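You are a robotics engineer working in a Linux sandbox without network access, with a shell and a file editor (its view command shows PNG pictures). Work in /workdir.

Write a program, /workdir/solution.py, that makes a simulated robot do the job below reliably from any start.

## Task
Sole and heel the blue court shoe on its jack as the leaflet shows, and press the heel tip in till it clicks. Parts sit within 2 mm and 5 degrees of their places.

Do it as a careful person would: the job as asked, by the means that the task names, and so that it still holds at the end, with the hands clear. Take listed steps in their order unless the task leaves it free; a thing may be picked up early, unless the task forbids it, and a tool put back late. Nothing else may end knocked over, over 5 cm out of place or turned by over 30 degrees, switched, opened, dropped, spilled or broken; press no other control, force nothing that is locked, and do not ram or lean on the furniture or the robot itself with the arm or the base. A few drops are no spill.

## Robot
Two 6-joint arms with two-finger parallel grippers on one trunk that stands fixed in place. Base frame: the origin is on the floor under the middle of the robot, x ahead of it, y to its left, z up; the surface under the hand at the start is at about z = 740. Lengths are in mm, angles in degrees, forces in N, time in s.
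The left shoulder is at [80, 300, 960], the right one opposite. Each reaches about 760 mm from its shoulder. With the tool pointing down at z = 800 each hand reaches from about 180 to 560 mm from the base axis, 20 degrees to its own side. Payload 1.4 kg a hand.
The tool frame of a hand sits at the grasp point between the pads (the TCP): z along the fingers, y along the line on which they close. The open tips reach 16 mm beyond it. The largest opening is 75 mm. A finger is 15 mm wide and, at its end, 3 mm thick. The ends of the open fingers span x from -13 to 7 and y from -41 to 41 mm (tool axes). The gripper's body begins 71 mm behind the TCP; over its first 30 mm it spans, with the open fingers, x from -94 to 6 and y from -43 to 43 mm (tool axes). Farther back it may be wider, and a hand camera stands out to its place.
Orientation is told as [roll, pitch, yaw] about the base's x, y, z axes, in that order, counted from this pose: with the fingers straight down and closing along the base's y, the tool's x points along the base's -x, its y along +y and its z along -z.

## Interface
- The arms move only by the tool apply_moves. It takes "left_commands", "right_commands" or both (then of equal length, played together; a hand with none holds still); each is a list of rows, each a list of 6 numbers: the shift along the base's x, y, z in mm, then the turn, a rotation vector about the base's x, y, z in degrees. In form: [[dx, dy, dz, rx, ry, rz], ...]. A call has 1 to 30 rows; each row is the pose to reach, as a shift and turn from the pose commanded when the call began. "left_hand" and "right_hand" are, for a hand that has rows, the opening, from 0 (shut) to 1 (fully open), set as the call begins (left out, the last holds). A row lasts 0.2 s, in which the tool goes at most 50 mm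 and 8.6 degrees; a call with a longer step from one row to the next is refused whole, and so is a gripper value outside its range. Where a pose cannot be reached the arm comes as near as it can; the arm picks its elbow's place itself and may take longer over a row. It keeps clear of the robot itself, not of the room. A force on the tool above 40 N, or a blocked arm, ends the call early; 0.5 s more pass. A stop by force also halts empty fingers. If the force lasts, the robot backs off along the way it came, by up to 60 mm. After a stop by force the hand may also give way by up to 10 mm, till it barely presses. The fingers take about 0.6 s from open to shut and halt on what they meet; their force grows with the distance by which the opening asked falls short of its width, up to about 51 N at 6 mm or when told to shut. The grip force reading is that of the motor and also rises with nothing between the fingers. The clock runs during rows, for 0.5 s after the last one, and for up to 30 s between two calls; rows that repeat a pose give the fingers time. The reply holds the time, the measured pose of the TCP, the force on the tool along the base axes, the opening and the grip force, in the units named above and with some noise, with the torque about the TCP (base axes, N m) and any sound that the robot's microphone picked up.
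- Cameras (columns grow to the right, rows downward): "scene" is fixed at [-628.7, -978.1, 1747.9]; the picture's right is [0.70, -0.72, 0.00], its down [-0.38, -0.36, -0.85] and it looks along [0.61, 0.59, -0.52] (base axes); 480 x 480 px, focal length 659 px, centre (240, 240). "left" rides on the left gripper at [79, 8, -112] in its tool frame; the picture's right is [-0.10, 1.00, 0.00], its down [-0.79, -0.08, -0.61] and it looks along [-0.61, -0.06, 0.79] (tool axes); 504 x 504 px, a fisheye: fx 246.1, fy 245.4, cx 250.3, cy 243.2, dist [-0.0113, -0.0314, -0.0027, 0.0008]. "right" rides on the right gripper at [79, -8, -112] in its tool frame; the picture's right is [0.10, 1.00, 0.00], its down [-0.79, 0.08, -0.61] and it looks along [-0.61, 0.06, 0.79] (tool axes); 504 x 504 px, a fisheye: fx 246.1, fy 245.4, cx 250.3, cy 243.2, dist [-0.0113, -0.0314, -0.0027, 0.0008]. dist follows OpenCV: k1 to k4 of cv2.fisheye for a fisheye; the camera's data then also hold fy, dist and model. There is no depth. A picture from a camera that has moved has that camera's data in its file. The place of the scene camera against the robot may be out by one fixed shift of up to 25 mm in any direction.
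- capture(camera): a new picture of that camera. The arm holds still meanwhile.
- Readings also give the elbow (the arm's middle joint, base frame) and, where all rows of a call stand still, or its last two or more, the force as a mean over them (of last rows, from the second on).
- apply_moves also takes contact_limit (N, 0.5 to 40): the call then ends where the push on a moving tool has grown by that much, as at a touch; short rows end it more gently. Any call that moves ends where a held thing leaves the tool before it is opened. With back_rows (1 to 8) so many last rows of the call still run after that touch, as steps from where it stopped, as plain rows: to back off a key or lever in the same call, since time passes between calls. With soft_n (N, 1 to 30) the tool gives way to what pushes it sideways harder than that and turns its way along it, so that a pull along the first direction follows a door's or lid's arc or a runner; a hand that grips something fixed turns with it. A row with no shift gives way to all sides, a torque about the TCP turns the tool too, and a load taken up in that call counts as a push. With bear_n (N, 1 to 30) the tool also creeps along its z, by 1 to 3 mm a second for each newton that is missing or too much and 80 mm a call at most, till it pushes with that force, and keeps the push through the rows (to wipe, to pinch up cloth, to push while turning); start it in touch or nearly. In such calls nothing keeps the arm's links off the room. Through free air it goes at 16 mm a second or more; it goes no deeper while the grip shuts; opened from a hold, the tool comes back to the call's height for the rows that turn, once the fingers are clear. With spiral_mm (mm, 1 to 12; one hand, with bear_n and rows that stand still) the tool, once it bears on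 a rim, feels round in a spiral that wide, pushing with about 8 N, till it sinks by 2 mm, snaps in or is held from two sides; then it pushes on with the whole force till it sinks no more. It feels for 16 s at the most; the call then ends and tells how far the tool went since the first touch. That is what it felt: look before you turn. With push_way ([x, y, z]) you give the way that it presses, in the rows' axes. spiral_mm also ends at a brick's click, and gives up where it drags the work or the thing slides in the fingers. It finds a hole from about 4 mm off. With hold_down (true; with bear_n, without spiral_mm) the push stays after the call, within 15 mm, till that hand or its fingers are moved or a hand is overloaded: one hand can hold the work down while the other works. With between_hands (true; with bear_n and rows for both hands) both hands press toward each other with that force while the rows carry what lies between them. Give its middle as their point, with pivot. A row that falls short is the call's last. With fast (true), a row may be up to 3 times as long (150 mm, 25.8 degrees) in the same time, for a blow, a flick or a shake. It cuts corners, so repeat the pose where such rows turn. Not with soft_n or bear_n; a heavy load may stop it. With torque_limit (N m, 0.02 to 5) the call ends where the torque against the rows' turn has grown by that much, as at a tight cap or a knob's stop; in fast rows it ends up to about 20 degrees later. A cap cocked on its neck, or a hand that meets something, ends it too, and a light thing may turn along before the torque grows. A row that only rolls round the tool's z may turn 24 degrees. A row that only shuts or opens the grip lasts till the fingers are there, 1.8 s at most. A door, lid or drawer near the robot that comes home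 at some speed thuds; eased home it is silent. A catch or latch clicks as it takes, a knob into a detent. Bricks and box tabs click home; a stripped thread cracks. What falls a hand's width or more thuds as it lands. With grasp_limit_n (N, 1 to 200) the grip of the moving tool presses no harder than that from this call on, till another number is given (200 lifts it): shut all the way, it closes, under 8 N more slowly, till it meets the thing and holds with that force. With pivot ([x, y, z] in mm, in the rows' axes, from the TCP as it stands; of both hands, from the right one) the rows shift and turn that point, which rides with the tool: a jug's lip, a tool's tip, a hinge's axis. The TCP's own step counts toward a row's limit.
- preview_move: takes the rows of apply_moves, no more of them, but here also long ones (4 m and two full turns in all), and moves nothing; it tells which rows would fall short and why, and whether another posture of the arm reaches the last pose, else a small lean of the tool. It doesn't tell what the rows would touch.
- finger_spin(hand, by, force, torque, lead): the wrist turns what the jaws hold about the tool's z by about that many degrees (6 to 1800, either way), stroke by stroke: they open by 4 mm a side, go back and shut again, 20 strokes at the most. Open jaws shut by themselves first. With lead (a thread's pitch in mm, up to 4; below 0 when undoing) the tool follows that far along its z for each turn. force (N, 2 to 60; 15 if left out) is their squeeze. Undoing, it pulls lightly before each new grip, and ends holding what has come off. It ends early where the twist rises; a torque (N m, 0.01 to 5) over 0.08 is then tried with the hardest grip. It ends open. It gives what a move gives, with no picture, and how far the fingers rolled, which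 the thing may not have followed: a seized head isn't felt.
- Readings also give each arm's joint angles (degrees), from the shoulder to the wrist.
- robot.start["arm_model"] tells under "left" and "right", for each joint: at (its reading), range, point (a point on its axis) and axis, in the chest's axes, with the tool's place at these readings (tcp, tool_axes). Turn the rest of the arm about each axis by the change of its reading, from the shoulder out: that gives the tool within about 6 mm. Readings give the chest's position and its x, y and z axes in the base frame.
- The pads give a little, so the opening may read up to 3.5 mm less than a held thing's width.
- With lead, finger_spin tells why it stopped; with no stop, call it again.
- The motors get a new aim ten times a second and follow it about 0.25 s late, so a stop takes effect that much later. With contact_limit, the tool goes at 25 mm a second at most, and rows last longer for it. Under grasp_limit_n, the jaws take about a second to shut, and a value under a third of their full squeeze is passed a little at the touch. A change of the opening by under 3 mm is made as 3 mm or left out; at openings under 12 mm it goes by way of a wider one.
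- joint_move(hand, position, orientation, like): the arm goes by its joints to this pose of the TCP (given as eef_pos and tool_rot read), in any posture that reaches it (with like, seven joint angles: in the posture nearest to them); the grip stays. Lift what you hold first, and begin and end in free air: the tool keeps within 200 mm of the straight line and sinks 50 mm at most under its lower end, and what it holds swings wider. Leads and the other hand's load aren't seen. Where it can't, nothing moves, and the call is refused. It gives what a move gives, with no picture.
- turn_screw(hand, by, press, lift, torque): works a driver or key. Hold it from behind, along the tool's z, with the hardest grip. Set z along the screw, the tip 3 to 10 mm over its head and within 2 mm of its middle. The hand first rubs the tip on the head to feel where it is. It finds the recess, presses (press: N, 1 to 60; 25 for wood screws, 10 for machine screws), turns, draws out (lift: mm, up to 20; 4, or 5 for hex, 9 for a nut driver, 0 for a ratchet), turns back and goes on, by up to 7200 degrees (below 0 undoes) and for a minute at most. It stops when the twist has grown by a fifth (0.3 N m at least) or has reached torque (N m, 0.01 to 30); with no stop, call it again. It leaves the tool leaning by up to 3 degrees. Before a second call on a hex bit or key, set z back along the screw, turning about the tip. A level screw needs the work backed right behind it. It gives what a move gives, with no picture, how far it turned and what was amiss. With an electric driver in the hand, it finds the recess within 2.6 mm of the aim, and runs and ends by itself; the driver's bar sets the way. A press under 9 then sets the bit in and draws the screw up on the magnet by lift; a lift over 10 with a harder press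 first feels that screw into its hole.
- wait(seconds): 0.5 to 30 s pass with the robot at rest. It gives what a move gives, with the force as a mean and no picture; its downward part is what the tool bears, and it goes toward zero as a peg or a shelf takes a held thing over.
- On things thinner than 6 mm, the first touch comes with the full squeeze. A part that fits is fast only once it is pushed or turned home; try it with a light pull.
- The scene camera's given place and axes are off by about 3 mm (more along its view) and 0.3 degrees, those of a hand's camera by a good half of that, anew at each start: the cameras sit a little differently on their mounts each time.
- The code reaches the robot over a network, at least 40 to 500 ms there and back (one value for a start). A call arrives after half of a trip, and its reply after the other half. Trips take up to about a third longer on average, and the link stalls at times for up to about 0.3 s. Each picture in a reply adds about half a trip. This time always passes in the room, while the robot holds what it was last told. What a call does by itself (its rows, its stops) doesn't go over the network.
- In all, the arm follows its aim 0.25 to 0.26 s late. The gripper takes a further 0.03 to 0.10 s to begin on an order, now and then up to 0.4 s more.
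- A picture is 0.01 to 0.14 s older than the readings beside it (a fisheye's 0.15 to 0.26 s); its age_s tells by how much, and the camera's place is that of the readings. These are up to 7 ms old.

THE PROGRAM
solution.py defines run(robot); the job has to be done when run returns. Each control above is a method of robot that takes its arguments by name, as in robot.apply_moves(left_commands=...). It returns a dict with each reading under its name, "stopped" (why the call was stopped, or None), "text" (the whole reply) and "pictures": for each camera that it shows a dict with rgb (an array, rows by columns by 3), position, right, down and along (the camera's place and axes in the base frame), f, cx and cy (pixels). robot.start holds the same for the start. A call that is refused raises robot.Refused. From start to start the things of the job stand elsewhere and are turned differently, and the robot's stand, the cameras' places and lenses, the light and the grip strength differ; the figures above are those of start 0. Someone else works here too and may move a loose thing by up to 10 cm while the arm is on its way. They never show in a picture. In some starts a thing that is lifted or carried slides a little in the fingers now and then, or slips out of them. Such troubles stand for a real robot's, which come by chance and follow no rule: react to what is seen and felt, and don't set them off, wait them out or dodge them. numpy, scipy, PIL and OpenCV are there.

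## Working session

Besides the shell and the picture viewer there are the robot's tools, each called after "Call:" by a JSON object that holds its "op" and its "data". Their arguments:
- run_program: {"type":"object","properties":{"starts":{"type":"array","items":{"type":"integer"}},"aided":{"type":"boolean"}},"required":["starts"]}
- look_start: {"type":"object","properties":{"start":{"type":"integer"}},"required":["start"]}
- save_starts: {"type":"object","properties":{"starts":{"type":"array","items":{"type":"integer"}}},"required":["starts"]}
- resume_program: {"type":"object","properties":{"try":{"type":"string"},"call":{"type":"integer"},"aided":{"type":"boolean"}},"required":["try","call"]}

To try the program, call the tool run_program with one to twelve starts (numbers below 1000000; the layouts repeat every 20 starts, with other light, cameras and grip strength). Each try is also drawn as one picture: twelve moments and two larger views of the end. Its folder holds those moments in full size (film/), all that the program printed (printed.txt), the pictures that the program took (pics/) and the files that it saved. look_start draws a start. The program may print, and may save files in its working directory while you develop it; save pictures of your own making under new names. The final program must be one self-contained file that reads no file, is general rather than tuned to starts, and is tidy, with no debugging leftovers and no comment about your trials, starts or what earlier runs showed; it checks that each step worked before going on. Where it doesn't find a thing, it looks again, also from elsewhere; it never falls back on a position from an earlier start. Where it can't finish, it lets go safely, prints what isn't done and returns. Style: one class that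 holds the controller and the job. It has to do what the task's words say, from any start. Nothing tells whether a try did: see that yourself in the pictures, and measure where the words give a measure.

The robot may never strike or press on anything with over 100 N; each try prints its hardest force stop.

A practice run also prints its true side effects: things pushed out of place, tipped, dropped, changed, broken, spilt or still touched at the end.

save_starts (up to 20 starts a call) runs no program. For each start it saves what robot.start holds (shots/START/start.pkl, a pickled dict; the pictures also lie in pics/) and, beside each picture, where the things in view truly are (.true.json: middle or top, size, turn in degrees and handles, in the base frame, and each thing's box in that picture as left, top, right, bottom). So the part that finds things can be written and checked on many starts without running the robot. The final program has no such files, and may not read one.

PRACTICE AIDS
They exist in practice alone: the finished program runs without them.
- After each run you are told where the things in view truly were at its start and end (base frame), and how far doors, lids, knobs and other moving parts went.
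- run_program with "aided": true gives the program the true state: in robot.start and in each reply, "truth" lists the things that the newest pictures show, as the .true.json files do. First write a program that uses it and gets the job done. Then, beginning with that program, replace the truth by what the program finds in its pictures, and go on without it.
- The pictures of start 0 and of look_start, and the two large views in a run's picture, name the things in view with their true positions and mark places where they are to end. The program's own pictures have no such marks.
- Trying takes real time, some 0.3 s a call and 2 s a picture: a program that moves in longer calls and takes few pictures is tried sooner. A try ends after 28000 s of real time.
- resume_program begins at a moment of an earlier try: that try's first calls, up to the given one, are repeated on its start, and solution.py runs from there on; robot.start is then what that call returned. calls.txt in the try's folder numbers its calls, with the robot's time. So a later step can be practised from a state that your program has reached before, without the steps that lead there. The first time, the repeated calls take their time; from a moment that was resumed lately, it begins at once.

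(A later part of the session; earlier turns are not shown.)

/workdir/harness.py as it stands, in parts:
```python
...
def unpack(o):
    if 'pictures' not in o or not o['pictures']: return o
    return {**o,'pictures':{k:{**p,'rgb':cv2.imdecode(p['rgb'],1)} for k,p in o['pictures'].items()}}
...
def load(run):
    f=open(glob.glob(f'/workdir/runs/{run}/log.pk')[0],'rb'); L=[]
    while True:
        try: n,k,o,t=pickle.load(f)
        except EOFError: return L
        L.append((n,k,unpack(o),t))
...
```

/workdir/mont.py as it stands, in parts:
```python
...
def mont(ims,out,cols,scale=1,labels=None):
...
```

```bash
cd /workdir; cat tracing.py harness.py replay.py devplan.py devstate.py devview.py solution.py; cut -c1-200 src/b_a_tables.py | head -70; ls; ls runs
```

```text
"""dev only: a Cobbler that logs what it does to trace.txt and pickles estimates"""
from replay import *
import traceback
def f(a,d=1): return '['+' '.join(('%.'+str(d)+'f')%x for x in np.ravel(a))+']'
class Traced(Cobbler):
    def __init__(s,r):
        super().__init__(r); s.out=open('trace.txt','w'); s.est=open('est.pk','wb'); s.cur=None; s.t0=time.time(); s.tr={}
    def say(s,*a): print(s.robot.n,*a,file=s.out,flush=True)
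    def __getstate__(s): return {k:v for k,v in vars(s).items() if k not in('robot','out','est')}
    def checkpoint(s): pickle.dump(s.__getstate__(),open(f'state{s.robot.n}.pk','wb')); s.say('checkpoint')
    def status(s):
        k=s.cur
        if k not in s.poses: return ''
        if k in s.holder_of:
            h=s.holder_of[k]; T=inverse(s.grip)@inverse(s.poses[k]) if hasattr(s,'grip') else np.eye(4); o='inhand %s %s'%(f(carry(T,13*Z)-13*Z),f(rotation_vector(T)))
        else: o='at %s t%.1f h%.1f'%(f(carry(s.pose(k),MESH[k].middle)),tilt(s.pose(k)),heading(s.pose(k)))
        if k in GUIDES and np.abs(s.offsets(k)[:,:2]).max()<25: o+=' off %s r%s'%(f(s.offsets(k)),f(rotation_vector(inverse(s.pose('shoe'))@s.pose(k))))
        return o
    def look(s,hand,loose=None):
        t=time.process_time(); F=super().look(hand,loose)
        s.say(' look',hand[0],' '.join('%s%s %.2f/%d'%(k[:3],'' if v.good else '!',v.quality,v.points) for k,v in F.items() if v.points>12 or k==loose),'|',s.status(),'%.1fs'%(time.process_time()-t))
        v=s.views[-1]; pickle.dump((s.robot.n,hand,v.pose,{k:s.pose(k) for k in [*s.poses,*SIDE]},v.balls,dict(s.opening),dict(s.q),dict(s.lag),s.state.copy(),s.cur),s.est); s.est.flush()
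        return F
    def note(s,o):
        super().note(o); x=[l for l in o['text'].split('\n') if not l.startswith(('clock','left','right','chest'))]
        if o['stopped'] or x: s.say('  REPLY',o['stopped'],x)
    def glide(s,hand,goal,hop=8):
        super().glide(hand,goal,hop); s.say('  glide',hand[0],f(s.pose(hand)[:3,3]-goal[:3,3]),'b',f(s.bias[hand]/DEG,2))
    def slide(s,hand,goal,step=6):
        a=s.pose(hand); r=super().slide(hand,goal,step); s.say('  slide',hand[0],f(goal[:3,3]-a[:3,3]),'miss',f(s.pose(hand)[:3,3]-goal[:3,3]),'F',f(s.reply[hand+'_wrist_force'])); return r
    def travel(s,hand,goal,opening=None):
        t=time.process_time(); r=super().travel(hand,goal,opening); s.say(' travel',hand[0],f(goal[:3,3],0),r,'%.1fs'%(time.process_time()-t)); return r
    def set_fingers(s,hand,o):
        super().set_fingers(hand,o); s.say(' fingers',hand[0],'%.1f ->'%o,s.opening[hand],s.reply[hand+'_finger_force'])
    def detect(s,views,name,*a):
        t=time.process_time(); r=super().detect(views,name,*a); s.say(' detect',name,r and 'score %.2f q %.2f at %s t%.0f h%.0f'%(r.score,r.quality,f(carry(r.pose,MESH[name].middle),0),tilt(r.pose),heading(r.pose)),'%.1fs'%(time.process_time()-t)); return r
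    def pick(s,name,hand,grip,width):
        s.grip=grip; s.say('PICK',name,hand,'way',f(grip[:3,2],2),'close',f(grip[:3,1],2),'width %.1f'%width); return super().pick(name,hand,grip,width)
    def fit(s,name): s.say('FIT',name); return super().fit(name)
    def mount(s,name): s.cur=name; s.checkpoint(); s.say('MOUNT',name,'clock',s.reply['clock'],'real %.0f'%(time.time()-s.t0)); return super().mount(name)
def guarded(c,job):
    try: job()
    except Exception: t=traceback.format_exc(); c.say(t); print(t[-300:])
    c.say('END clock',c.reply['clock'],'real %.0f'%(time.time()-c.t0))
"""dev only: logging proxy, fake robot, log loading"""
import os; os.environ['OMP_NUM_THREADS']='1'; os.environ['OPENBLAS_NUM_THREADS']='1'
import pickle,sys,time,glob,numpy as np,cv2
np.set_printoptions(suppress=True,precision=2,linewidth=200)
def pack(o):
    if 'pictures' not in o or not o['pictures']: return o
    return {**o,'pictures':{k:{**p,'rgb':cv2.imencode('.png',p['rgb'],[cv2.IMWRITE_PNG_COMPRESSION,1])[1]} for k,p in o['pictures'].items()}}
def unpack(o):
    if 'pictures' not in o or not o['pictures']: return o
    return {**o,'pictures':{k:{**p,'rgb':cv2.imdecode(p['rgb'],1)} for k,p in o['pictures'].items()}}
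class Logged:
    def __init__(s,r):
        s.r=r; s.start=r.start; s.Refused=r.Refused; s.f=open('log.pk','wb'); s.n=0; s.tag=''; s.put('start',{},r.start)
    def put(s,n,k,o): pickle.dump((n,k,pack(o),s.tag),s.f); s.f.flush()
    def __getattr__(s,n):
        def f(**k):
            o=getattr(s.r,n)(**k); s.n+=1; s.put(n,k,o); return o
        return f
def load(run):
    f=open(glob.glob(f'/workdir/runs/{run}/log.pk')[0],'rb'); L=[]
    while True:
        try: n,k,o,t=pickle.load(f)
        except EOFError: return L
        L.append((n,k,unpack(o),t))
class Fake:
    """ideal kinematic robot that checks rows"""
    class Refused(Exception): pass
    def __init__(s,n):
        import cobbler as c; s.c=c; s.start=pickle.load(open(f'/workdir/shots/{n}/start.pkl','rb')); s.o=dict(s.start); s.clock=0
        s.T={h:c.arm_chain(h,c.read_joints(h,s.start))[0] for h in c.SIDE}
        import json; s.truth=[t for k in ('scene','left','right') for t in json.load(open(f'/workdir/shots/{n}/pics/000_{k}.true.json'))['things']]; s.start['truth']=s.truth
    def apply_moves(s,**k):
        c=s.c; s.o=dict(s.o,pictures={})
        for h in c.SIDE:
            if h+'_commands' not in k: continue
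            r=np.array(k[h+'_commands']); assert 1<=len(r)<=30; s.clock+=.2*len(r)+.7
            T=c.frame(s.T[h][:3,3]+r[:,:3],c.Rotation.from_rotvec(r[:,3:],degrees=True).as_matrix()@s.T[h][:3,:3]); A=np.r_[[s.T[h]],T]
            assert np.linalg.norm(np.diff(A[:,:3,3],axis=0),axis=1).max()<50 and np.linalg.norm(c.rotation_vector(A[1:]@c.inverse(A[:-1])),axis=1).max()<8.6
            s.T[h]=T[-1]; q=c.arm_joints(h,T); assert c.joint_room(q).min()>-2,q/c.DEG; g=-c.SIDE[h]
            s.o[h+'_eef_pos']=T[-1,:3,3]; s.o[h+'_joint angles']=np.insert(q[-1]/c.DEG*[g,1,1,1,g,g]+[0,0,0,0,90,0],2,0)
            if h+'_hand' in k: s.o[h+'_opening']=75*k[h+'_hand']
        s.o['clock']=s.clock; return s.o
    def wait(s,seconds): s.clock+=seconds; return s.o
    def capture(s,camera): s.clock+=1; return {'pictures':{camera:s.start['pictures'][camera]},'truth':s.truth}
"""dev only: feed a log to the estimator"""
from harness import *
from cobbler import *
import cobbler as cb
from mont import mont
NAMES={'steel shank':'shank','leather sole':'sole','cork filler':'cork','rubber tread':'tread','block heel':'heel','heel plate':'plate','heel tip':'tip','unsoled court shoe':'shoe'}
def truths(o): return {NAMES.get(t['name'],t['name']):t for t in o.get('truth',[])}
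def steps(L,c):
    """yields (i,hand,picture,truth,tag) for captures, keeps c's readings and aims"""
    for i,(n,k,o,t) in enumerate(L):
        if n=='apply_moves':
            for h in SIDE:
                if h+'_commands' in k:
                    r=np.array(k[h+'_commands'][-1]); T=arm_chain(h,c.aim[h])[0]
                    c.aim[h]=arm_joints(h,frame(T[:3,3]+r[:3],Rotation.from_rotvec(r[3:],degrees=True).as_matrix()@T[:3,:3]))
        if 'left_eef_pos' in o and n!='start': c.note(o)
        if n in('capture','start'):
            for h,p in o['pictures'].items():
                if h!='scene': yield i,h,p,truths(o),t
def overlay(view,rgb,items,size=None,n=400,g=.7):
    """items: (name,mesh,pose); crop round the first one; upright"""
    E=[outline(view,*it) for it in items]; u=E[0].pixels if len(E[0].pixels) else np.array([[250,150.]])
    m=(u.min(0)+u.max(0))/2; s=size or max(np.ptp(u,axis=0).max()*1.25,60); k=n/s
    A=np.array([[-k,0,n/2+k*m[0]],[0,-k,n/2+k*m[1]]]); im=cv2.warpAffine((255*(rgb/255.)**g).astype(np.uint8),A,(n,n),flags=cv2.INTER_CUBIC)
    for e,col in zip(E,[(255,0,0),(0,255,0),(0,255,255),(255,0,255),(255,255,0)]*3):
        for x,y in (e.pixels@A[:,:2].T+A[:,2]+.5).astype(int):
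            if 0<=x<n and 0<=y<n: im[y,x:x+1+(k>3)]=col
    return im
"""dev only: dry run of the planner on the states of run 013"""
import sys; sys.path.insert(0,'/workdir')
from ds13 import *
def g(T): return 'z%s y%s'%(T[:3,2].round(1),T[:3,1].round(1))
class Dry(Cobbler):
    def park(s,h): pass
    def inspect(s,*a): pass
    def travel(s,h,T,o=None): s.log.append('meet@%s'%T[:3,3].round())
    def pick(s,n,h,grip,w):
        s.poses[n]=inverse(grip); s.holder_of[n]=h; s.width=w-1.5; s.opening[h]=w; s.log.append('%s x%.0f lean%.0f%s'%(h[0],carry(grip,13*Z)[0],np.arccos(-grip[2,2])/DEG,'X' if abs(grip[0,1])>.7 else ''))
    def fit(s,n,base,seat): s.log.append(base); s.poses[n]=s.pose(base)@seat; s.opening[s.holder_of.pop(n)]=75; s.clicked=base=='shoe'
    def set_down(s,n,T): s.log.append('down%s'%carry(inverse(s.pose('shoe'))@T,MESH[n].middle)[:2].round()); s.poses[n]=T; s.opening[s.holder_of.pop(n)]=75
    def put_aside(s,n): raise RuntimeError('aside')
def load_dry(s,shift=(0,0,0)):
    c,T,off,V=data(s); c.__class__=Dry; c.homes={}; c.clicked=False; c.done=[]
    p=f'/workdir/v/tip{s}.pk'
    if not os.path.exists(p): pickle.dump(c.identify('tip',[(truepose(T['tip'],off)[0],V['tip'][:4])]).pose,open(p,'wb'))
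    c.put('tip',pickle.load(open(p,'rb')),np.eye(6)*1e-4)
    for k in SUPPORTS:
        if k in c.poses and c.rest_level(k)==SUPPORTS[k][0]: c.homes[k]=c.pose(k)
    c.place_stands()
    for D in (c.poses,c.homes,c.fixtures):
        for k in D: D[k]=frame(shift)@D[k]
    return c
def chain(c,n):
    c.log=[]; t=time.process_time()
    try:
        for _ in range(7):
            if c.advance(n): break
    except RuntimeError as e: c.log.append('FAIL'); c.holder_of={}; c.poses[n]=c.pose('shoe')
    c.done.append(n); return n+': '+','.join(c.log[:-1] if c.log[-1]=='shoe' else c.log)+(' %.0fs'%(time.process_time()-t))*int(time.process_time()-t>5)
if __name__=='__main__':
    for s in map(int,sys.argv[1:]):
        c=load_dry(s); print(s%20,(c.pose('shoe')[:2,3]-[90.7,0]).round(),' | '.join(chain(c,n) if n in c.poses else n+' ?' for n in PARTS),flush=True)
import sys; sys.path.insert(0,'/workdir')
from tracing import *
def restore(run,n=None):
    fs=sorted(glob.glob(f'/workdir/runs/{run}/state*.pk'),key=lambda p:int(p.split('state')[-1][:-3]))
    p=fs[-1] if n is None else f'/workdir/runs/{run}/state{n}.pk'
    c=Cobbler.__new__(Cobbler); c.__dict__.update(pickle.load(open(p,'rb'))); return c
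import sys; sys.path.insert(0,'/workdir')
from tracing import *
def ests(run):
    f=open(f'/workdir/runs/{run}/est.pk','rb'); E={}
    while True:
        try: e=pickle.load(f); E[e[0]]=e
        except EOFError: return E
def seg(im,view,P,col,k):
    P=np.array(P,float); P=np.concatenate([np.linspace(a,b,8) for a,b in zip(P,P[1:])]); u=project(view,carry(inverse(view.pose),P))
    cv2.polylines(im,[((u+.5)*k-.5).round().astype(np.int32)],False,col,1)
def box(im,view,T,b,col,k):
    x0,x1,y0,y1,z0,z1=b
    for z in (z0,z1): seg(im,view,carry(T,[(x0,y0,z),(x1,y0,z),(x1,y1,z),(x0,y1,z),(x0,y0,z)]),col,k)
    for x in (x0,x1):
        for y in (y0,y1): seg(im,view,carry(T,[(x,y,z0),(x,y,z1)]),col,k)
import sys; sys.path.insert(0,'/workdir')
from tracing import *
def run(robot):
    c=Traced(Logged(robot)); S=int(os.getcwd().split('start')[-1]); rng=np.random.default_rng(S); R=[]
    def job():
        del c.fixtures['anything']
        hand='right'
        if S==17:
            # stiffness and stops: press shut fingers on the bench
            for T in (frame([400,-335,760])@DOWN,frame([400,-335,760])@turn(Y,-35)@DOWN):
                c.robot.tag='go'; c.send(hand,[arm_joints(hand,frame([0,0,70])@T)]*2,0)
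                c.robot.tag='press'
                for d in (40,20,10,0,-10,-20,-30,-40,-50,-40,-30,-20,-10,0,20,40):
                    if not c.send(hand,[arm_joints(hand,frame([0,0,d])@T)]*3): c.say('stopped',d); break
                    c.say(d,f(c.reply['right_eef_pos']),f(c.reply['right_tool_rot']),f(c.reply['right_wrist_force']),f(c.reply['right_ft_torque'],2))
                    if abs(c.reply['right_wrist_force'][2])>31 and d<0: break
                c.robot.tag='go'; c.send(hand,[arm_joints(hand,frame([0,0,40])@T)]*2,0)
            def raw(rows,**k):
                o=c.robot.apply_moves(right_commands=rows,**k); c.say(rows[-1],k,f(o['right_eef_pos']),f(o['right_tool_rot']),f(o['right_wrist_force']),o['stopped'],o['text'][:0],[l for l in o['text'].split('\n') if not l.startswith(('clock','left','right','chest'))])
            c.robot.tag='raw'; z=lambda d:[0,0,d,0,0,0]
            raw([z(0)]*2); raw([z(-30),z(-60),z(-90)],contact_limit=10); raw([z(0)]*2); raw([z(20)]*2); raw([z(20)]*2); raw([z(-20)]*2)
            raw([z(0)]*10,bear_n=20,push_way=[0,0,-1]); raw([z(0)]*2); raw([z(30)]*2)
            raw([z(-30),z(-60),z(-90),z(-120),z(-150)]); raw([z(0)]*2); raw([z(30)]*2); raw([z(30)]*2); raw([z(-30)]*2)
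            return
        T={0:frame([470,-150,930])@turn(Y,-10)@DOWN,1:frame([540,-100,950])@turn(Y,-35)@DOWN,2:frame([420,-300,830])@turn(Y,-5)@DOWN}[S]
        q0=arm_joints(hand,T); c.send(hand,[q0]*2)
        for name,hop,shares in (('A',8,(.7,.35,.1,0,0)),('B',8,(.5,0,0)),('C',8,(0,0)),('D',14,(.5,0,0)),('E',5,(0,0)),('F',8,(.8,.6,.4,.2,0,0,0))):
            for k in range(12):
                goal=frame(rng.normal(size=3)*.5)@T
                q,top=(arm_joints(hand,frame(Z*lift)@goal) for lift in (0,hop))
                side=np.where(np.abs(top-q)>.25*DEG,np.sign(top-q),-1); top=q+side*np.maximum(np.abs(top-q),.25*DEG)
                c.send(hand,[top+side*FRICTION*1.2]*2+[q+(top-q)*s-side*FRICTION for s in shares])
                R.append((name,(c.q[hand]-q)/DEG,arm_chain(hand,c.q[hand])[0][:3,3]-goal[:3,3]))
            r=R[-12:]; c.say(name,'q sd',f(np.std([x[1] for x in r],0),2),'mean',f(np.mean([x[1] for x in r],0),2),'tcp sd',f(np.std([x[2] for x in r],0),2),'mean',f(np.mean([x[2] for x in r],0)))
    guarded(c,job)


# ---------------------------------------------------------------- shapes of the shoe and its parts
# Every part is given in its final place. The origin lies on the post's axis at the heel seat,
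# x runs from the toe to the heel and z up.

ARCH = np.array([-126.85, -31.73, 39.4])  # x of both bends and the rise between them
PINS = np.array([  # x, y and top of the three locating pins
    (-182.05, 2.82, 50.55), (-148.03, 2.82, 50.71), (-95.99, -3.06, 34.39)])
PIN = np.array([1.97, 1.09, 1.53])  # radius, radius at the top, length of the taper
POST = np.array([  # half sizes, half sizes at the top, heights of chamfer and top, bore
    6.05, 4.07, 4.82, 3.19, 38.6, 41.81, 1.92])
HOLES = np.array([2.43, 6.3, 4.3])  # radius of a pin hole, half sizes of a slot
RIM = np.array([2.5])  # height of the rim round the insole
HEEL = np.array([  # D-shaped sections from the seat up; the last is also that of plate and tip
    (-29.07, -13.86, 27.1, 28.04, 27.4, 0.78), (-24.51, -10.43, 23.35, 23.87, 23.28, 0.78),
    (-21.28, -8.4, 20.14, 20.48, 20.17, 0.77), (-18.86, -8.01, 17.69, 17.21, 17.96, 0.75),
    (-18.05, -10.47, 16.84, 17.48, 16.94, 0.75)])
TIP_PIN = np.array([1.53, 12.32, 1.82, 7.23])  # radius, length, length of the point, thickness of the tip
HOLDER = np.array([10.87, 10.87, 15.46, 2.29])  # half sizes, height, radius of the hole
INSOLE = np.array([  # outlines, counter-clockwise
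    (-190, -8.8), (-185.6, -10.1), (-181.7, -12.1), (-178.4, -15), (-174.3, -16.6), (-169.9, -17.1), (-165.8, -17.9),
    (-161.7, -20), (-157.8, -21.6), (-153.9, -23.5), (-149.9, -23.2), (-145.6, -23.6), (-141.2, -23.9),
    (-137.4, -26), (-133.1, -27.5), (-128.9, -26.7), (-124.8, -25.2), (-120.4, -25.5), (-116, -26.1),
    (-111.8, -25.2), (-107.5, -24.3), (-103.5, -22.4), (-99.4, -21.9), (-95.3, -22.2), (-91.5, -20.6),
    (-87.6, -18.7), (-83.5, -17.3), (-79.2, -15.8), (-75.2, -16.7), (-71.1, -17.5), (-66.8, -16.3), (-62.7, -14.8),
    (-58.4, -14.3), (-54.2, -15.4), (-49.8, -15), (-45.6, -13.9), (-41.3, -13), (-37.1, -12.3), (-32.8, -13.1),
    (-28.5, -14.3), (-24.5, -13.9), (-20.2, -12.7), (-15.8, -12.7), (-11.4, -14), (-2.9, -12.1), (-5.5, -3),
    (-10.5, -1.5), (-9, 2.4), (-4.1, 5.8), (-6.9, 11.1), (-11.8, 12.9), (-15.7, 14.2), (-20, 13.7), (-24.1, 12.4),
    (-28.4, 12.3), (-31.9, 12.9), (-36.3, 13.4), (-40.6, 12.8), (-44.6, 10.7), (-48.7, 10.1), (-53.1, 10.8),
    (-57.4, 10.5), (-61.8, 10.7), (-65.6, 8.8), (-69.8, 7.2), (-73.9, 7.9), (-78, 9.8), (-82.4, 9.9), (-86.7, 10.5),
    (-90.7, 12.1), (-94.6, 14.1), (-98.2, 16.7), (-102.1, 18.6), (-106.6, 19.1), (-110.6, 20.7), (-114.6, 22.2),
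    (-118, 25.1), (-122.1, 26.8), (-126.5, 27), (-130.7, 26.4), (-134.8, 27.6), (-139, 28.6), (-143.3, 28.2),
    (-147.6, 27.3), (-151.8, 25.9), (-156.1, 26.4), (-160.4, 26.7), (-164.7, 26.2), (-168.9, 24.7), (-172.3, 22.3),
    (-176.4, 20.9), (-180.8, 21.7), (-185.1, 20.6), (-188.9, 18.2), (-192.1, 15.3), (-194.1, 11.4), (-194.4, 7),
    (-194.3, 2.6), (-194.4, -1.9), (-193.3, -6)])
UPPER = np.array([
    (-210.3, -9.9), (-208.5, -13.9), (-203.3, -20.8), (-197.7, -24.3), (-188.7, -27.6), (-178.9, -31.3),
    (-169, -34.5), (-159, -36.7), (-149, -38.6), (-139.1, -40.3), (-127, -40.7), (-118, -40), (-109, -38.4),
    (-99, -36.7), (-89, -34.2), (-79.1, -31.4), (-66, -30.6), (-52, -29.4), (-38, -27.8), (-22, -27.5), (-10, -27.8),
    (-0.2, -26.7), (7.6, -24.6), (15.4, -21.1), (21.6, -14.8), (25.4, -7), (26.4, 0), (25.5, 7), (21.7, 14.8),
    (15.2, 20.9), (7.4, 24.3), (-0.2, 26.6), (-10, 27.7), (-22, 27.4), (-38, 26.1), (-51.9, 24.1), (-61.9, 23.1),
    (-70, 22.5), (-78.2, 23.1), (-89.1, 27.2), (-99.1, 31.4), (-109.1, 35.2), (-119.2, 38.9), (-127.2, 40.9),
    (-139, 42.1), (-149, 41.8), (-158.9, 41.2), (-168.8, 40.1), (-178.7, 38), (-188.6, 35.5), (-197.2, 33.2),
    (-203.4, 30), (-207.6, 24.6), (-210.2, 19.9)])
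SOLE = np.array([
    (-210.6, -9.9), (-210.5, -14.9), (-204.9, -22.6), (-198.4, -25.9), (-189.3, -29.2), (-179.4, -32.7),
    (-169.3, -35.6), (-159.2, -37.8), (-149.1, -39.5), (-139.1, -41), (-127, -41), (-118, -40.1), (-109, -38.5),
    (-98.9, -36.7), (-89, -34.1), (-79, -31.7), (-66, -31.1), (-52, -29.8), (-38, -28.4), (-22, -27.9), (-10, -28.3),
    (0, -27.8), (7.9, -25.9), (16.5, -22.7), (23.7, -16), (26.8, -7.4), (26.6, 0), (26.8, 7.4), (23.6, 16),
    (16.5, 22.6), (7.9, 25.7), (0, 27.9), (-10, 28.2), (-22, 27.7), (-38, 26.2), (-52, 24.5), (-62, 23.6),
    (-70, 23.2), (-78.1, 23.6), (-89.2, 27), (-99.1, 31.1), (-109.3, 34.8), (-119.3, 38.5), (-127.1, 41.3),
    (-139, 42.6), (-149, 42.4), (-159, 41.9), (-169, 41), (-178.9, 39.2), (-188.7, 36.8), (-197.5, 34.7),
    (-204.5, 32.1), (-209.9, 25.9), (-210.7, 20)])
SHANK = np.array([
    (-118.2, -6.8), (-114.6, -10.2), (-109.9, -11.5), (-95, -12.8), (-78, -13.8), (-60, -13), (-45, -11.5),
    (-32, -12.1), (-12, -12.2), (7.7, -12.3), (13.1, -6.9), (13.2, 7.1), (7.6, 12.2), (-12, 12.2), (-32, 11.4),
    (-44.8, 8.1), (-59.9, 6.1), (-78, 5.4), (-95, 6.4), (-111.9, 8.1), (-118.2, 5.3)])
CORK = np.array([
    (-199.1, -5.1), (-196.1, -10.8), (-190, -16), (-181.5, -19.6), (-171.4, -22.8), (-161.3, -25.2), (-151.4, -26.9),
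    (-142.5, -28.3), (-136.5, -26.7), (-131.9, -21.5), (-130.1, -14.6), (-130.2, -4.7), (-130.2, 7.3),
    (-130.3, 17.1), (-133.5, 24.3), (-137.5, 28.3), (-143.5, 30.2), (-153.5, 29.7), (-164.5, 29.2), (-174.6, 27.6),
    (-185, 25.4), (-192.9, 21.9), (-199, 14.4), (-199.2, 4.3)])
TREAD = np.array([
    (-202.3, -4), (-200.5, -10.4), (-194.4, -17), (-186.2, -21.9), (-176.1, -25.5), (-165, -26.8), (-153, -27.3),
    (-144, -27.8), (-137.3, -25.9), (-132.1, -21.6), (-129.5, -14.4), (-129.7, -4.1), (-129.6, 7.9), (-130.5, 19),
    (-134.5, 24.8), (-138.5, 28), (-144.3, 30), (-153, 30.7), (-165, 31.5), (-176.3, 31.5), (-186.8, 28.8),
    (-195.9, 24), (-202.1, 15.8), (-202.2, 5.8)])
__pycache__
ba2.py
build.py
cam.py
cobbler.py
core.py
dev.py
devmoves.py
devplan.py
devstate.py
devview.py
ds13.py
ds17.py
explore_lib.py
fake.py
fingerfit.py
harness.py
init_shapes.py
k17.py
kfit.py
kin.py
model0.pkl
model1.pkl
mont.py
offfit.py
old_class.py
pics
refit.py
replay.py
runs
sfm.py
shapes.py
shots
solution.py
src
start0
tables.py
tracing.py
v
002_start1
003_start3
004_start17
005_start17
006_start17
007_start17
008_start17
009_start0
009_start12
009_start4
010_start0
010_start12
011_start0
011_start1
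011_start11
011_start12
011_start14
011_start16
011_start17
011_start18
011_start2
011_start3
011_start4
011_start8
012_start0
012_start12
012_start17
012_start4
013_start20
013_start21
013_start22
013_start23
013_start24
013_start28
013_start29
013_start31
013_start34
013_start35
013_start36
013_start38
014_start0
014_start1
014_start17
014_start2
```

```bash
cd /workdir; cat ds13.py /tmp/t6.py mont.py; ls v | head -50; python3 -c "
import cv2
a=cv2.imread('start0/pics/000_scene.png'); cv2.imwrite('v/a.png',cv2.resize(a,None,fx=2,fy=2,interpolation=cv2.INTER_CUBIC))"
```

```text
"""dev only: close and far views of the tip from run 013"""
from replay import *
S13=(20,21,22,23,24,28,29,31,34,35,36,38)
def data(s):
    d,T,V=pickle.load(open(f'/workdir/v/d13_{s}.pk','rb')); c=Cobbler.__new__(Cobbler); c.__dict__.update(d); c.poses.pop('tip',None)
    off=(carry(c.pose('cork'),MESH['cork'].middle)-T['cork']['centre'])*[1,1,0]; views={}
    for n,tag,p,e in V:
        p=dict(p,rgb=cv2.imdecode(p['rgb'],1)); v=prepare(p); v.rgb=p['rgb']; c.opening=e[5]; c.stage(v,'right',e[3]['right']); views.setdefault(tag,[]).append(v)
    views['']=views[''][-4:]
    return c,T,off,views
def truepose(t,off): return t['centre']+off,t['tilt'],(t['yaw'])%360-180
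import sys; sys.path.insert(0,'/workdir')
from devplan import *
def diag(c,name,pose,lift,tag):
    G=HOLDS[name]
    for hand in SIDE:
        T=pose@G.poses; q=arm_joints(hand,np.array([T,frame(lift*rise(T))@T])); room=c.room(hand,q).min(0)
        body=c.free_space(*arm_balls(hand,q,hand_balls(hand))).min(0); fl,ot=c.finger_gaps(name,pose,G)
        m=np.min([room-2.5,(body-5)/2,(ot-.5),fl-2+GRIPS[name][0],(rise(T)[:,2]-.6)*50,-T[:,2,2]*50],0); K=np.argsort(-m)[:3]
        print(tag,name,hand,(m>0).sum(),' ; '.join('x%.0f l%.0f%s r%.0f(j%d) b%.0f f%.1f o%.1f'%(carry(G.poses[k],13*Z)[0],np.arccos(-G.poses[k][2,2])/DEG,'X'*int(abs(G.poses[k][0,1])>.7),room[k],np.minimum(q[:,k]-JOINT_LOW,JOINT_HIGH-q[:,k]).min(0).argmin()+1,body[k],fl[k],ot[k]) for k in K))
if __name__=='__main__':
  for s,names in ((38,('shank','sole','heel')),(22,('heel',)),(21,('tip',))):
    c=load_dry(s); print(s,c.pose('shoe')[:3,3])
    for n in PARTS:
        if n in names:
            print('  at',c.middle(n),tilt(c.pose(n)),heading(c.pose(n))); diag(c,n,c.pose(n),45,' pick'); diag(c,n,c.pose('shoe'),GUIDES[n][1][0]+25,' fit ')
        c.poses[n]=c.pose('shoe'); c.done.append(n)
import cv2,numpy as np
def mont(ims,out,cols,scale=1,labels=None):
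    ims=[cv2.imread(f) if isinstance(f,str) else np.ascontiguousarray(f[...,::-1]) for f in ims]
    ims=[cv2.resize(i,None,fx=scale,fy=scale,interpolation=cv2.INTER_CUBIC if scale>1 else cv2.INTER_AREA) for i in ims]
    w=max(i.shape[1] for i in ims);h=max(i.shape[0] for i in ims)
    rows=(len(ims)+cols-1)//cols
    M=np.zeros((h*rows,w*cols,3),np.uint8)
    for k,i in enumerate(ims):
        if labels is not None: cv2.putText(i,str(labels[k]),(3,16),0,.55,(0,255,255),2)
        M[(k//cols)*h:(k//cols)*h+i.shape[0],(k%cols)*w:(k%cols)*w+i.shape[1]]=i
    cv2.imwrite(out,M)
a.png
b.png
c_vision_old.py
d13_20.pk
d13_21.pk
d13_22.pk
d13_23.pk
d13_24.pk
d13_28.pk
d13_29.pk
d13_31.pk
d13_34.pk
d13_35.pk
d13_36.pk
d13_38.pk
ds11.pkl
e_c_job_old.py
refit1.pkl
s0.png
s1.png
s11.png
s12.png
s14.png
s16.png
s17.png
s18.png
s2.png
s3.png
s4.png
s8.png
tip20.pk
tip21.pk
tip22.pk
tip23.pk
tip24.pk
tip28.pk
tip29.pk
tip31.pk
tip34.pk
tip35.pk
tip36.pk
tip38.pk
```

View /workdir/v/a.png

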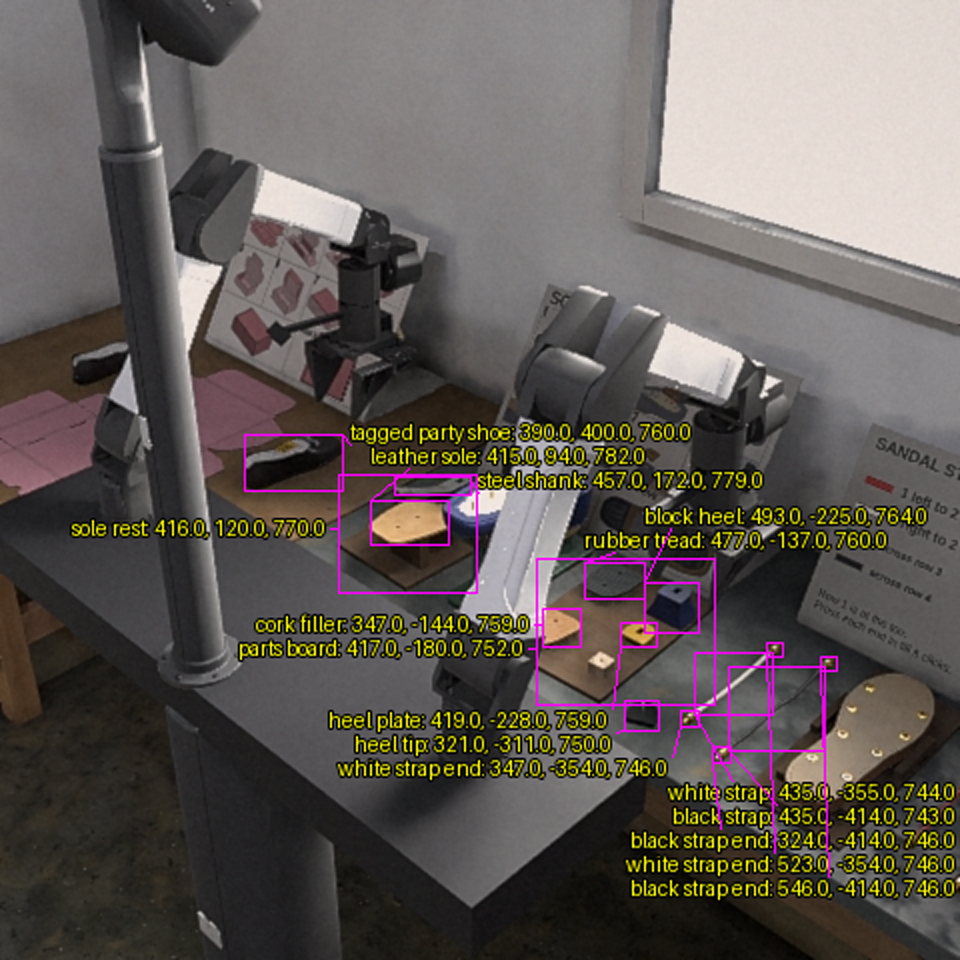

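```bash
cd /workdir; cat > /tmp/m1.py <<'E'
import json,numpy as np
j=json.load(open('start0/pics/000_scene.json')); print(j.keys())
P=np.array(j['position']);r,d,a=(np.array(j[k]) for k in('right','down','along'));f=j['f']
def hit(u,v,z):
    w=a+r*(u/2-240)/f+d*(v/2-240)/f; return (P+w*(z-P[2])/w[2])[:2].round()
for z in (820,840,860,880,900):
    print(z,'back right',hit(472,905,z),'front right',hit(645,790,z),'mast',hit(197,668,z),'front edge',hit(300,583,z),hit(90,468,z),'back edge',hit(0,520,z))
E
python3 /tmp/m1.py; python3 -c "
import cv2,numpy as np
a=cv2.imread('shots/1/pics/000_scene.png'); a=(255*(a/255.)**.55).astype(np.uint8); cv2.imwrite('v/a.png',cv2.resize(a[180:480,0:400],None,fx=2.5,fy=2.5,interpolation=cv2.INTER_CUBIC))"
```

```text
dict_keys(['position', 'right', 'down', 'along', 'f', 'cx', 'cy', 'age_s'])
820 back right [ -62. -419.] front right [ 155. -441.] mast [-40.  24.] front edge [139.  66.] [109. 480.] back edge [-42. 449.]
840 back right [ -75. -431.] front right [ 138. -453.] mast [-52.   2.] front edge [122.  43.] [ 93. 448.] back edge [-54. 418.]
860 back right [ -87. -443.] front right [ 121. -465.] mast [-65. -19.] front edge [106.  21.] [ 77. 417.] back edge [-67. 387.]
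880 back right [ -99. -455.] front right [ 104. -476.] mast [-78. -41.] front edge [89. -2.] [ 61. 385.] back edge [-80. 357.]
900 back right [-111. -467.] front right [  87. -488.] mast [-90. -63.] front edge [ 73. -24.] [ 45. 354.] back edge [-92. 326.]
```

View /workdir/v/a.png

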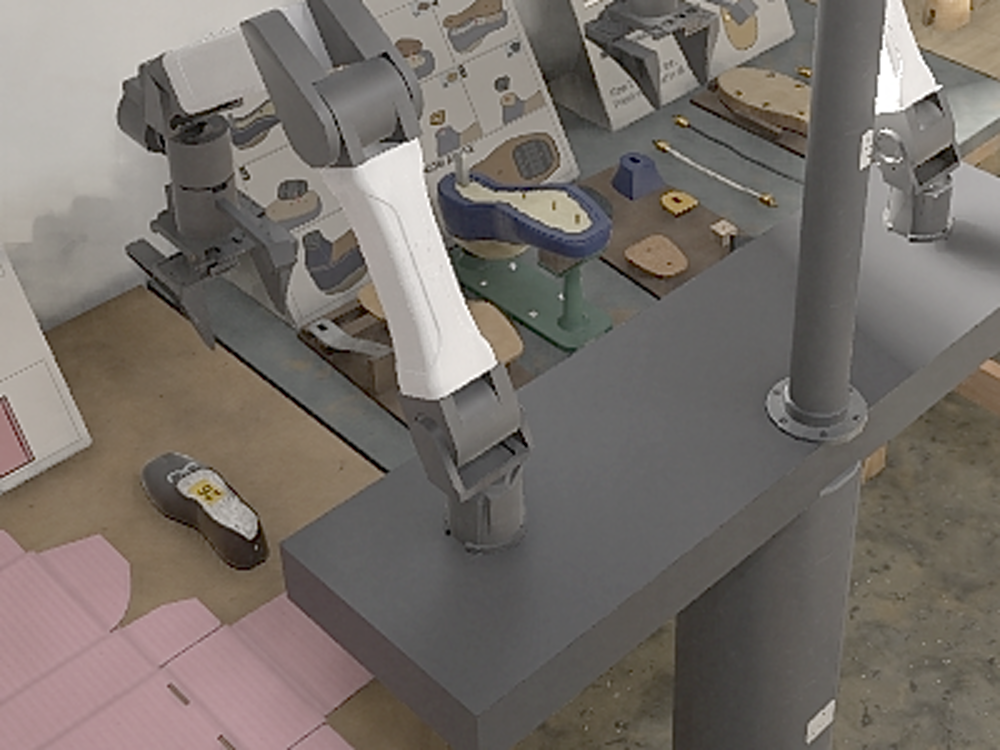

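```bash
cd /workdir; cat > /tmp/m1.py <<'E'
import json,numpy as np
j=json.load(open('shots/1/pics/000_scene.json'))
P=np.array(j['position']);r,d,a=(np.array(j[k]) for k in('right','down','along'));f=j['f']
def hit(u,v,z):
    w=a+r*(u/2.5-240)/f+d*(v/2.5+180-240)/f; return (P+w*(z-P[2])/w[2])[:2].round()
for z in (800,820,840,860,880,900):
    print(z,'front left',hit(281,545,z),hit(287,597,z),'back left',hit(478,713,z),'mast',hit(817,412,z),'front edge',hit(790,218,z),'bases',hit(487,528,z),hit(918,228,z))
E
python3 /tmp/m1.py
```

```text
800 front left [218. 408.] [167. 439.] back left [-33. 406.] mast [ -2. -50.] front edge [ 221. -282.] bases [108. 271.] [ 109. -366.]
820 front left [201. 418.] [150. 449.] back left [-45. 416.] mast [-15. -31.] front edge [ 203. -259.] bases [ 92. 283.] [  93. -341.]
840 front left [183. 428.] [134. 458.] back left [-58. 426.] mast [-28. -12.] front edge [ 186. -235.] bases [ 77. 296.] [  78. -316.]
860 front left [166. 439.] [117. 468.] back left [-71. 436.] mast [-41.   7.] front edge [ 168. -212.] bases [ 62. 309.] [  63. -291.]
880 front left [148. 449.] [101. 478.] back left [-83. 446.] mast [-54.  26.] front edge [ 151. -189.] bases [ 46. 322.] [  47. -266.]
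900 front left [131. 459.] [ 85. 487.] back left [-96. 457.] mast [-68.  45.] front edge [ 133. -165.] bases [ 31. 334.] [  32. -241.]
```

```bash
cd /workdir; cat > /tmp/m2.py <<'E'
import json,numpy as np,cv2,sys
sys.path.insert(0,'/workdir')
from mont import mont
ims=[]
for s in (0,1,2,3,5,7):
    j=json.load(open(f'shots/{s}/pics/000_scene.json')); a=cv2.imread(f'shots/{s}/pics/000_scene.png'); a=(255*(a/255.)**.55).astype(np.uint8)
    P=np.array(j['position']);R=np.array([j[k] for k in('right','down','along')]);f=j['f']
    def pr(p): w=R@(np.array(p)-P); return tuple((w[:2]/w[2]*f+240).round().astype(int))
    for x,col in ((120,(0,0,255)),(170,(0,255,0))):
        cv2.line(a,pr((x,-440,853)),pr((x,440,853)),col,1)
    ims.append(a[160:,:,::-1])
mont(ims,'v/a.png',3)
E
python3 /tmp/m2.py
```

```text
(no output)
```

View /workdir/v/a.png

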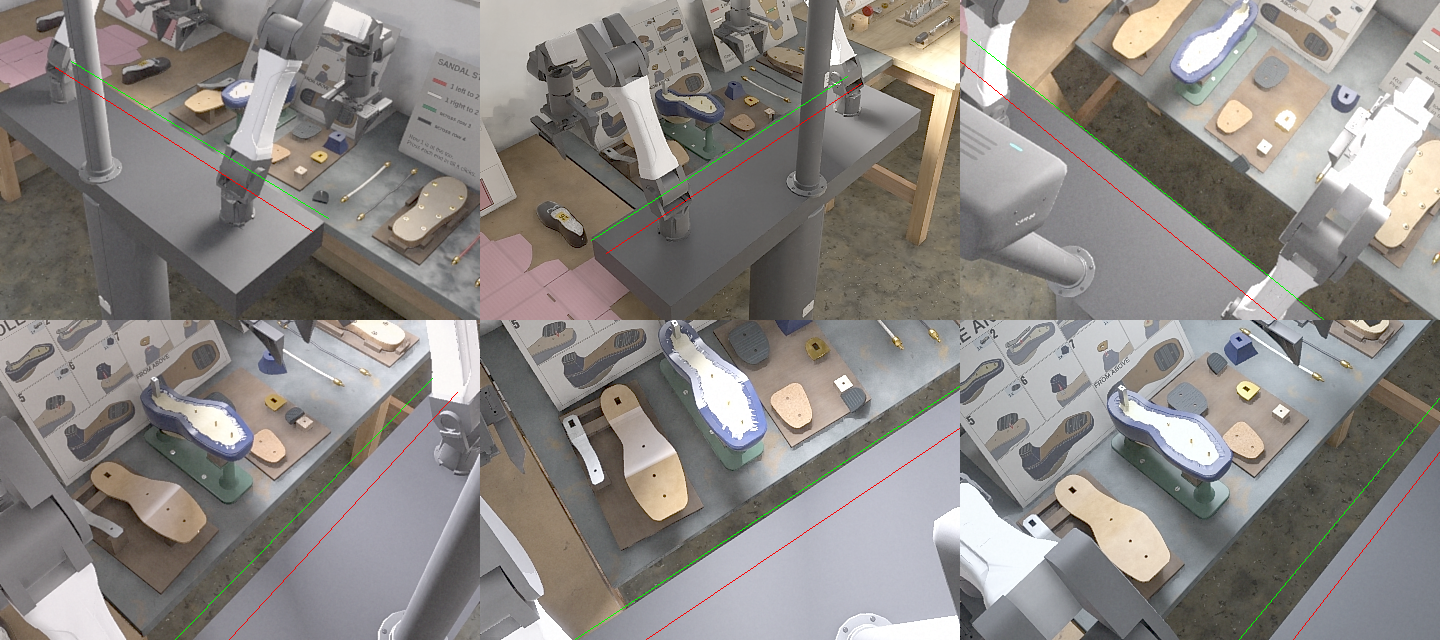

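```bash
cd /workdir; cat > /tmp/m2.py <<'E'
import json,numpy as np,cv2,sys,pickle
sys.path.insert(0,'/workdir')
from mont import mont
from harness import unpack
ims=[];S=(20,21,22,23,24,28,29,31,34,35,36,38)
for s in S:
    j=unpack(pickle.load(open(f'runs/013_start{s}/log.pk','rb'))[2])['pictures']['scene']; a=j['rgb']; a=(255*(a/255.)**.55).astype(np.uint8)
    P=np.array(j['position']);R=np.array([j[k] for k in('right','down','along')]);f=j['f']
    def pr(p): w=R@(np.array(p)-P); return tuple((w[:2]/w[2]*f+240).round().astype(int))
    for x,col in ((120,(255,0,0)),(170,(0,255,0))):
        cv2.line(a,pr((x,-440,853)),pr((x,440,853)),col,1)
    ims.append(a[160:])
mont(ims,'v/a.png',4,.75,S)
E
python3 /tmp/m2.py
```

```text
(no output)
```

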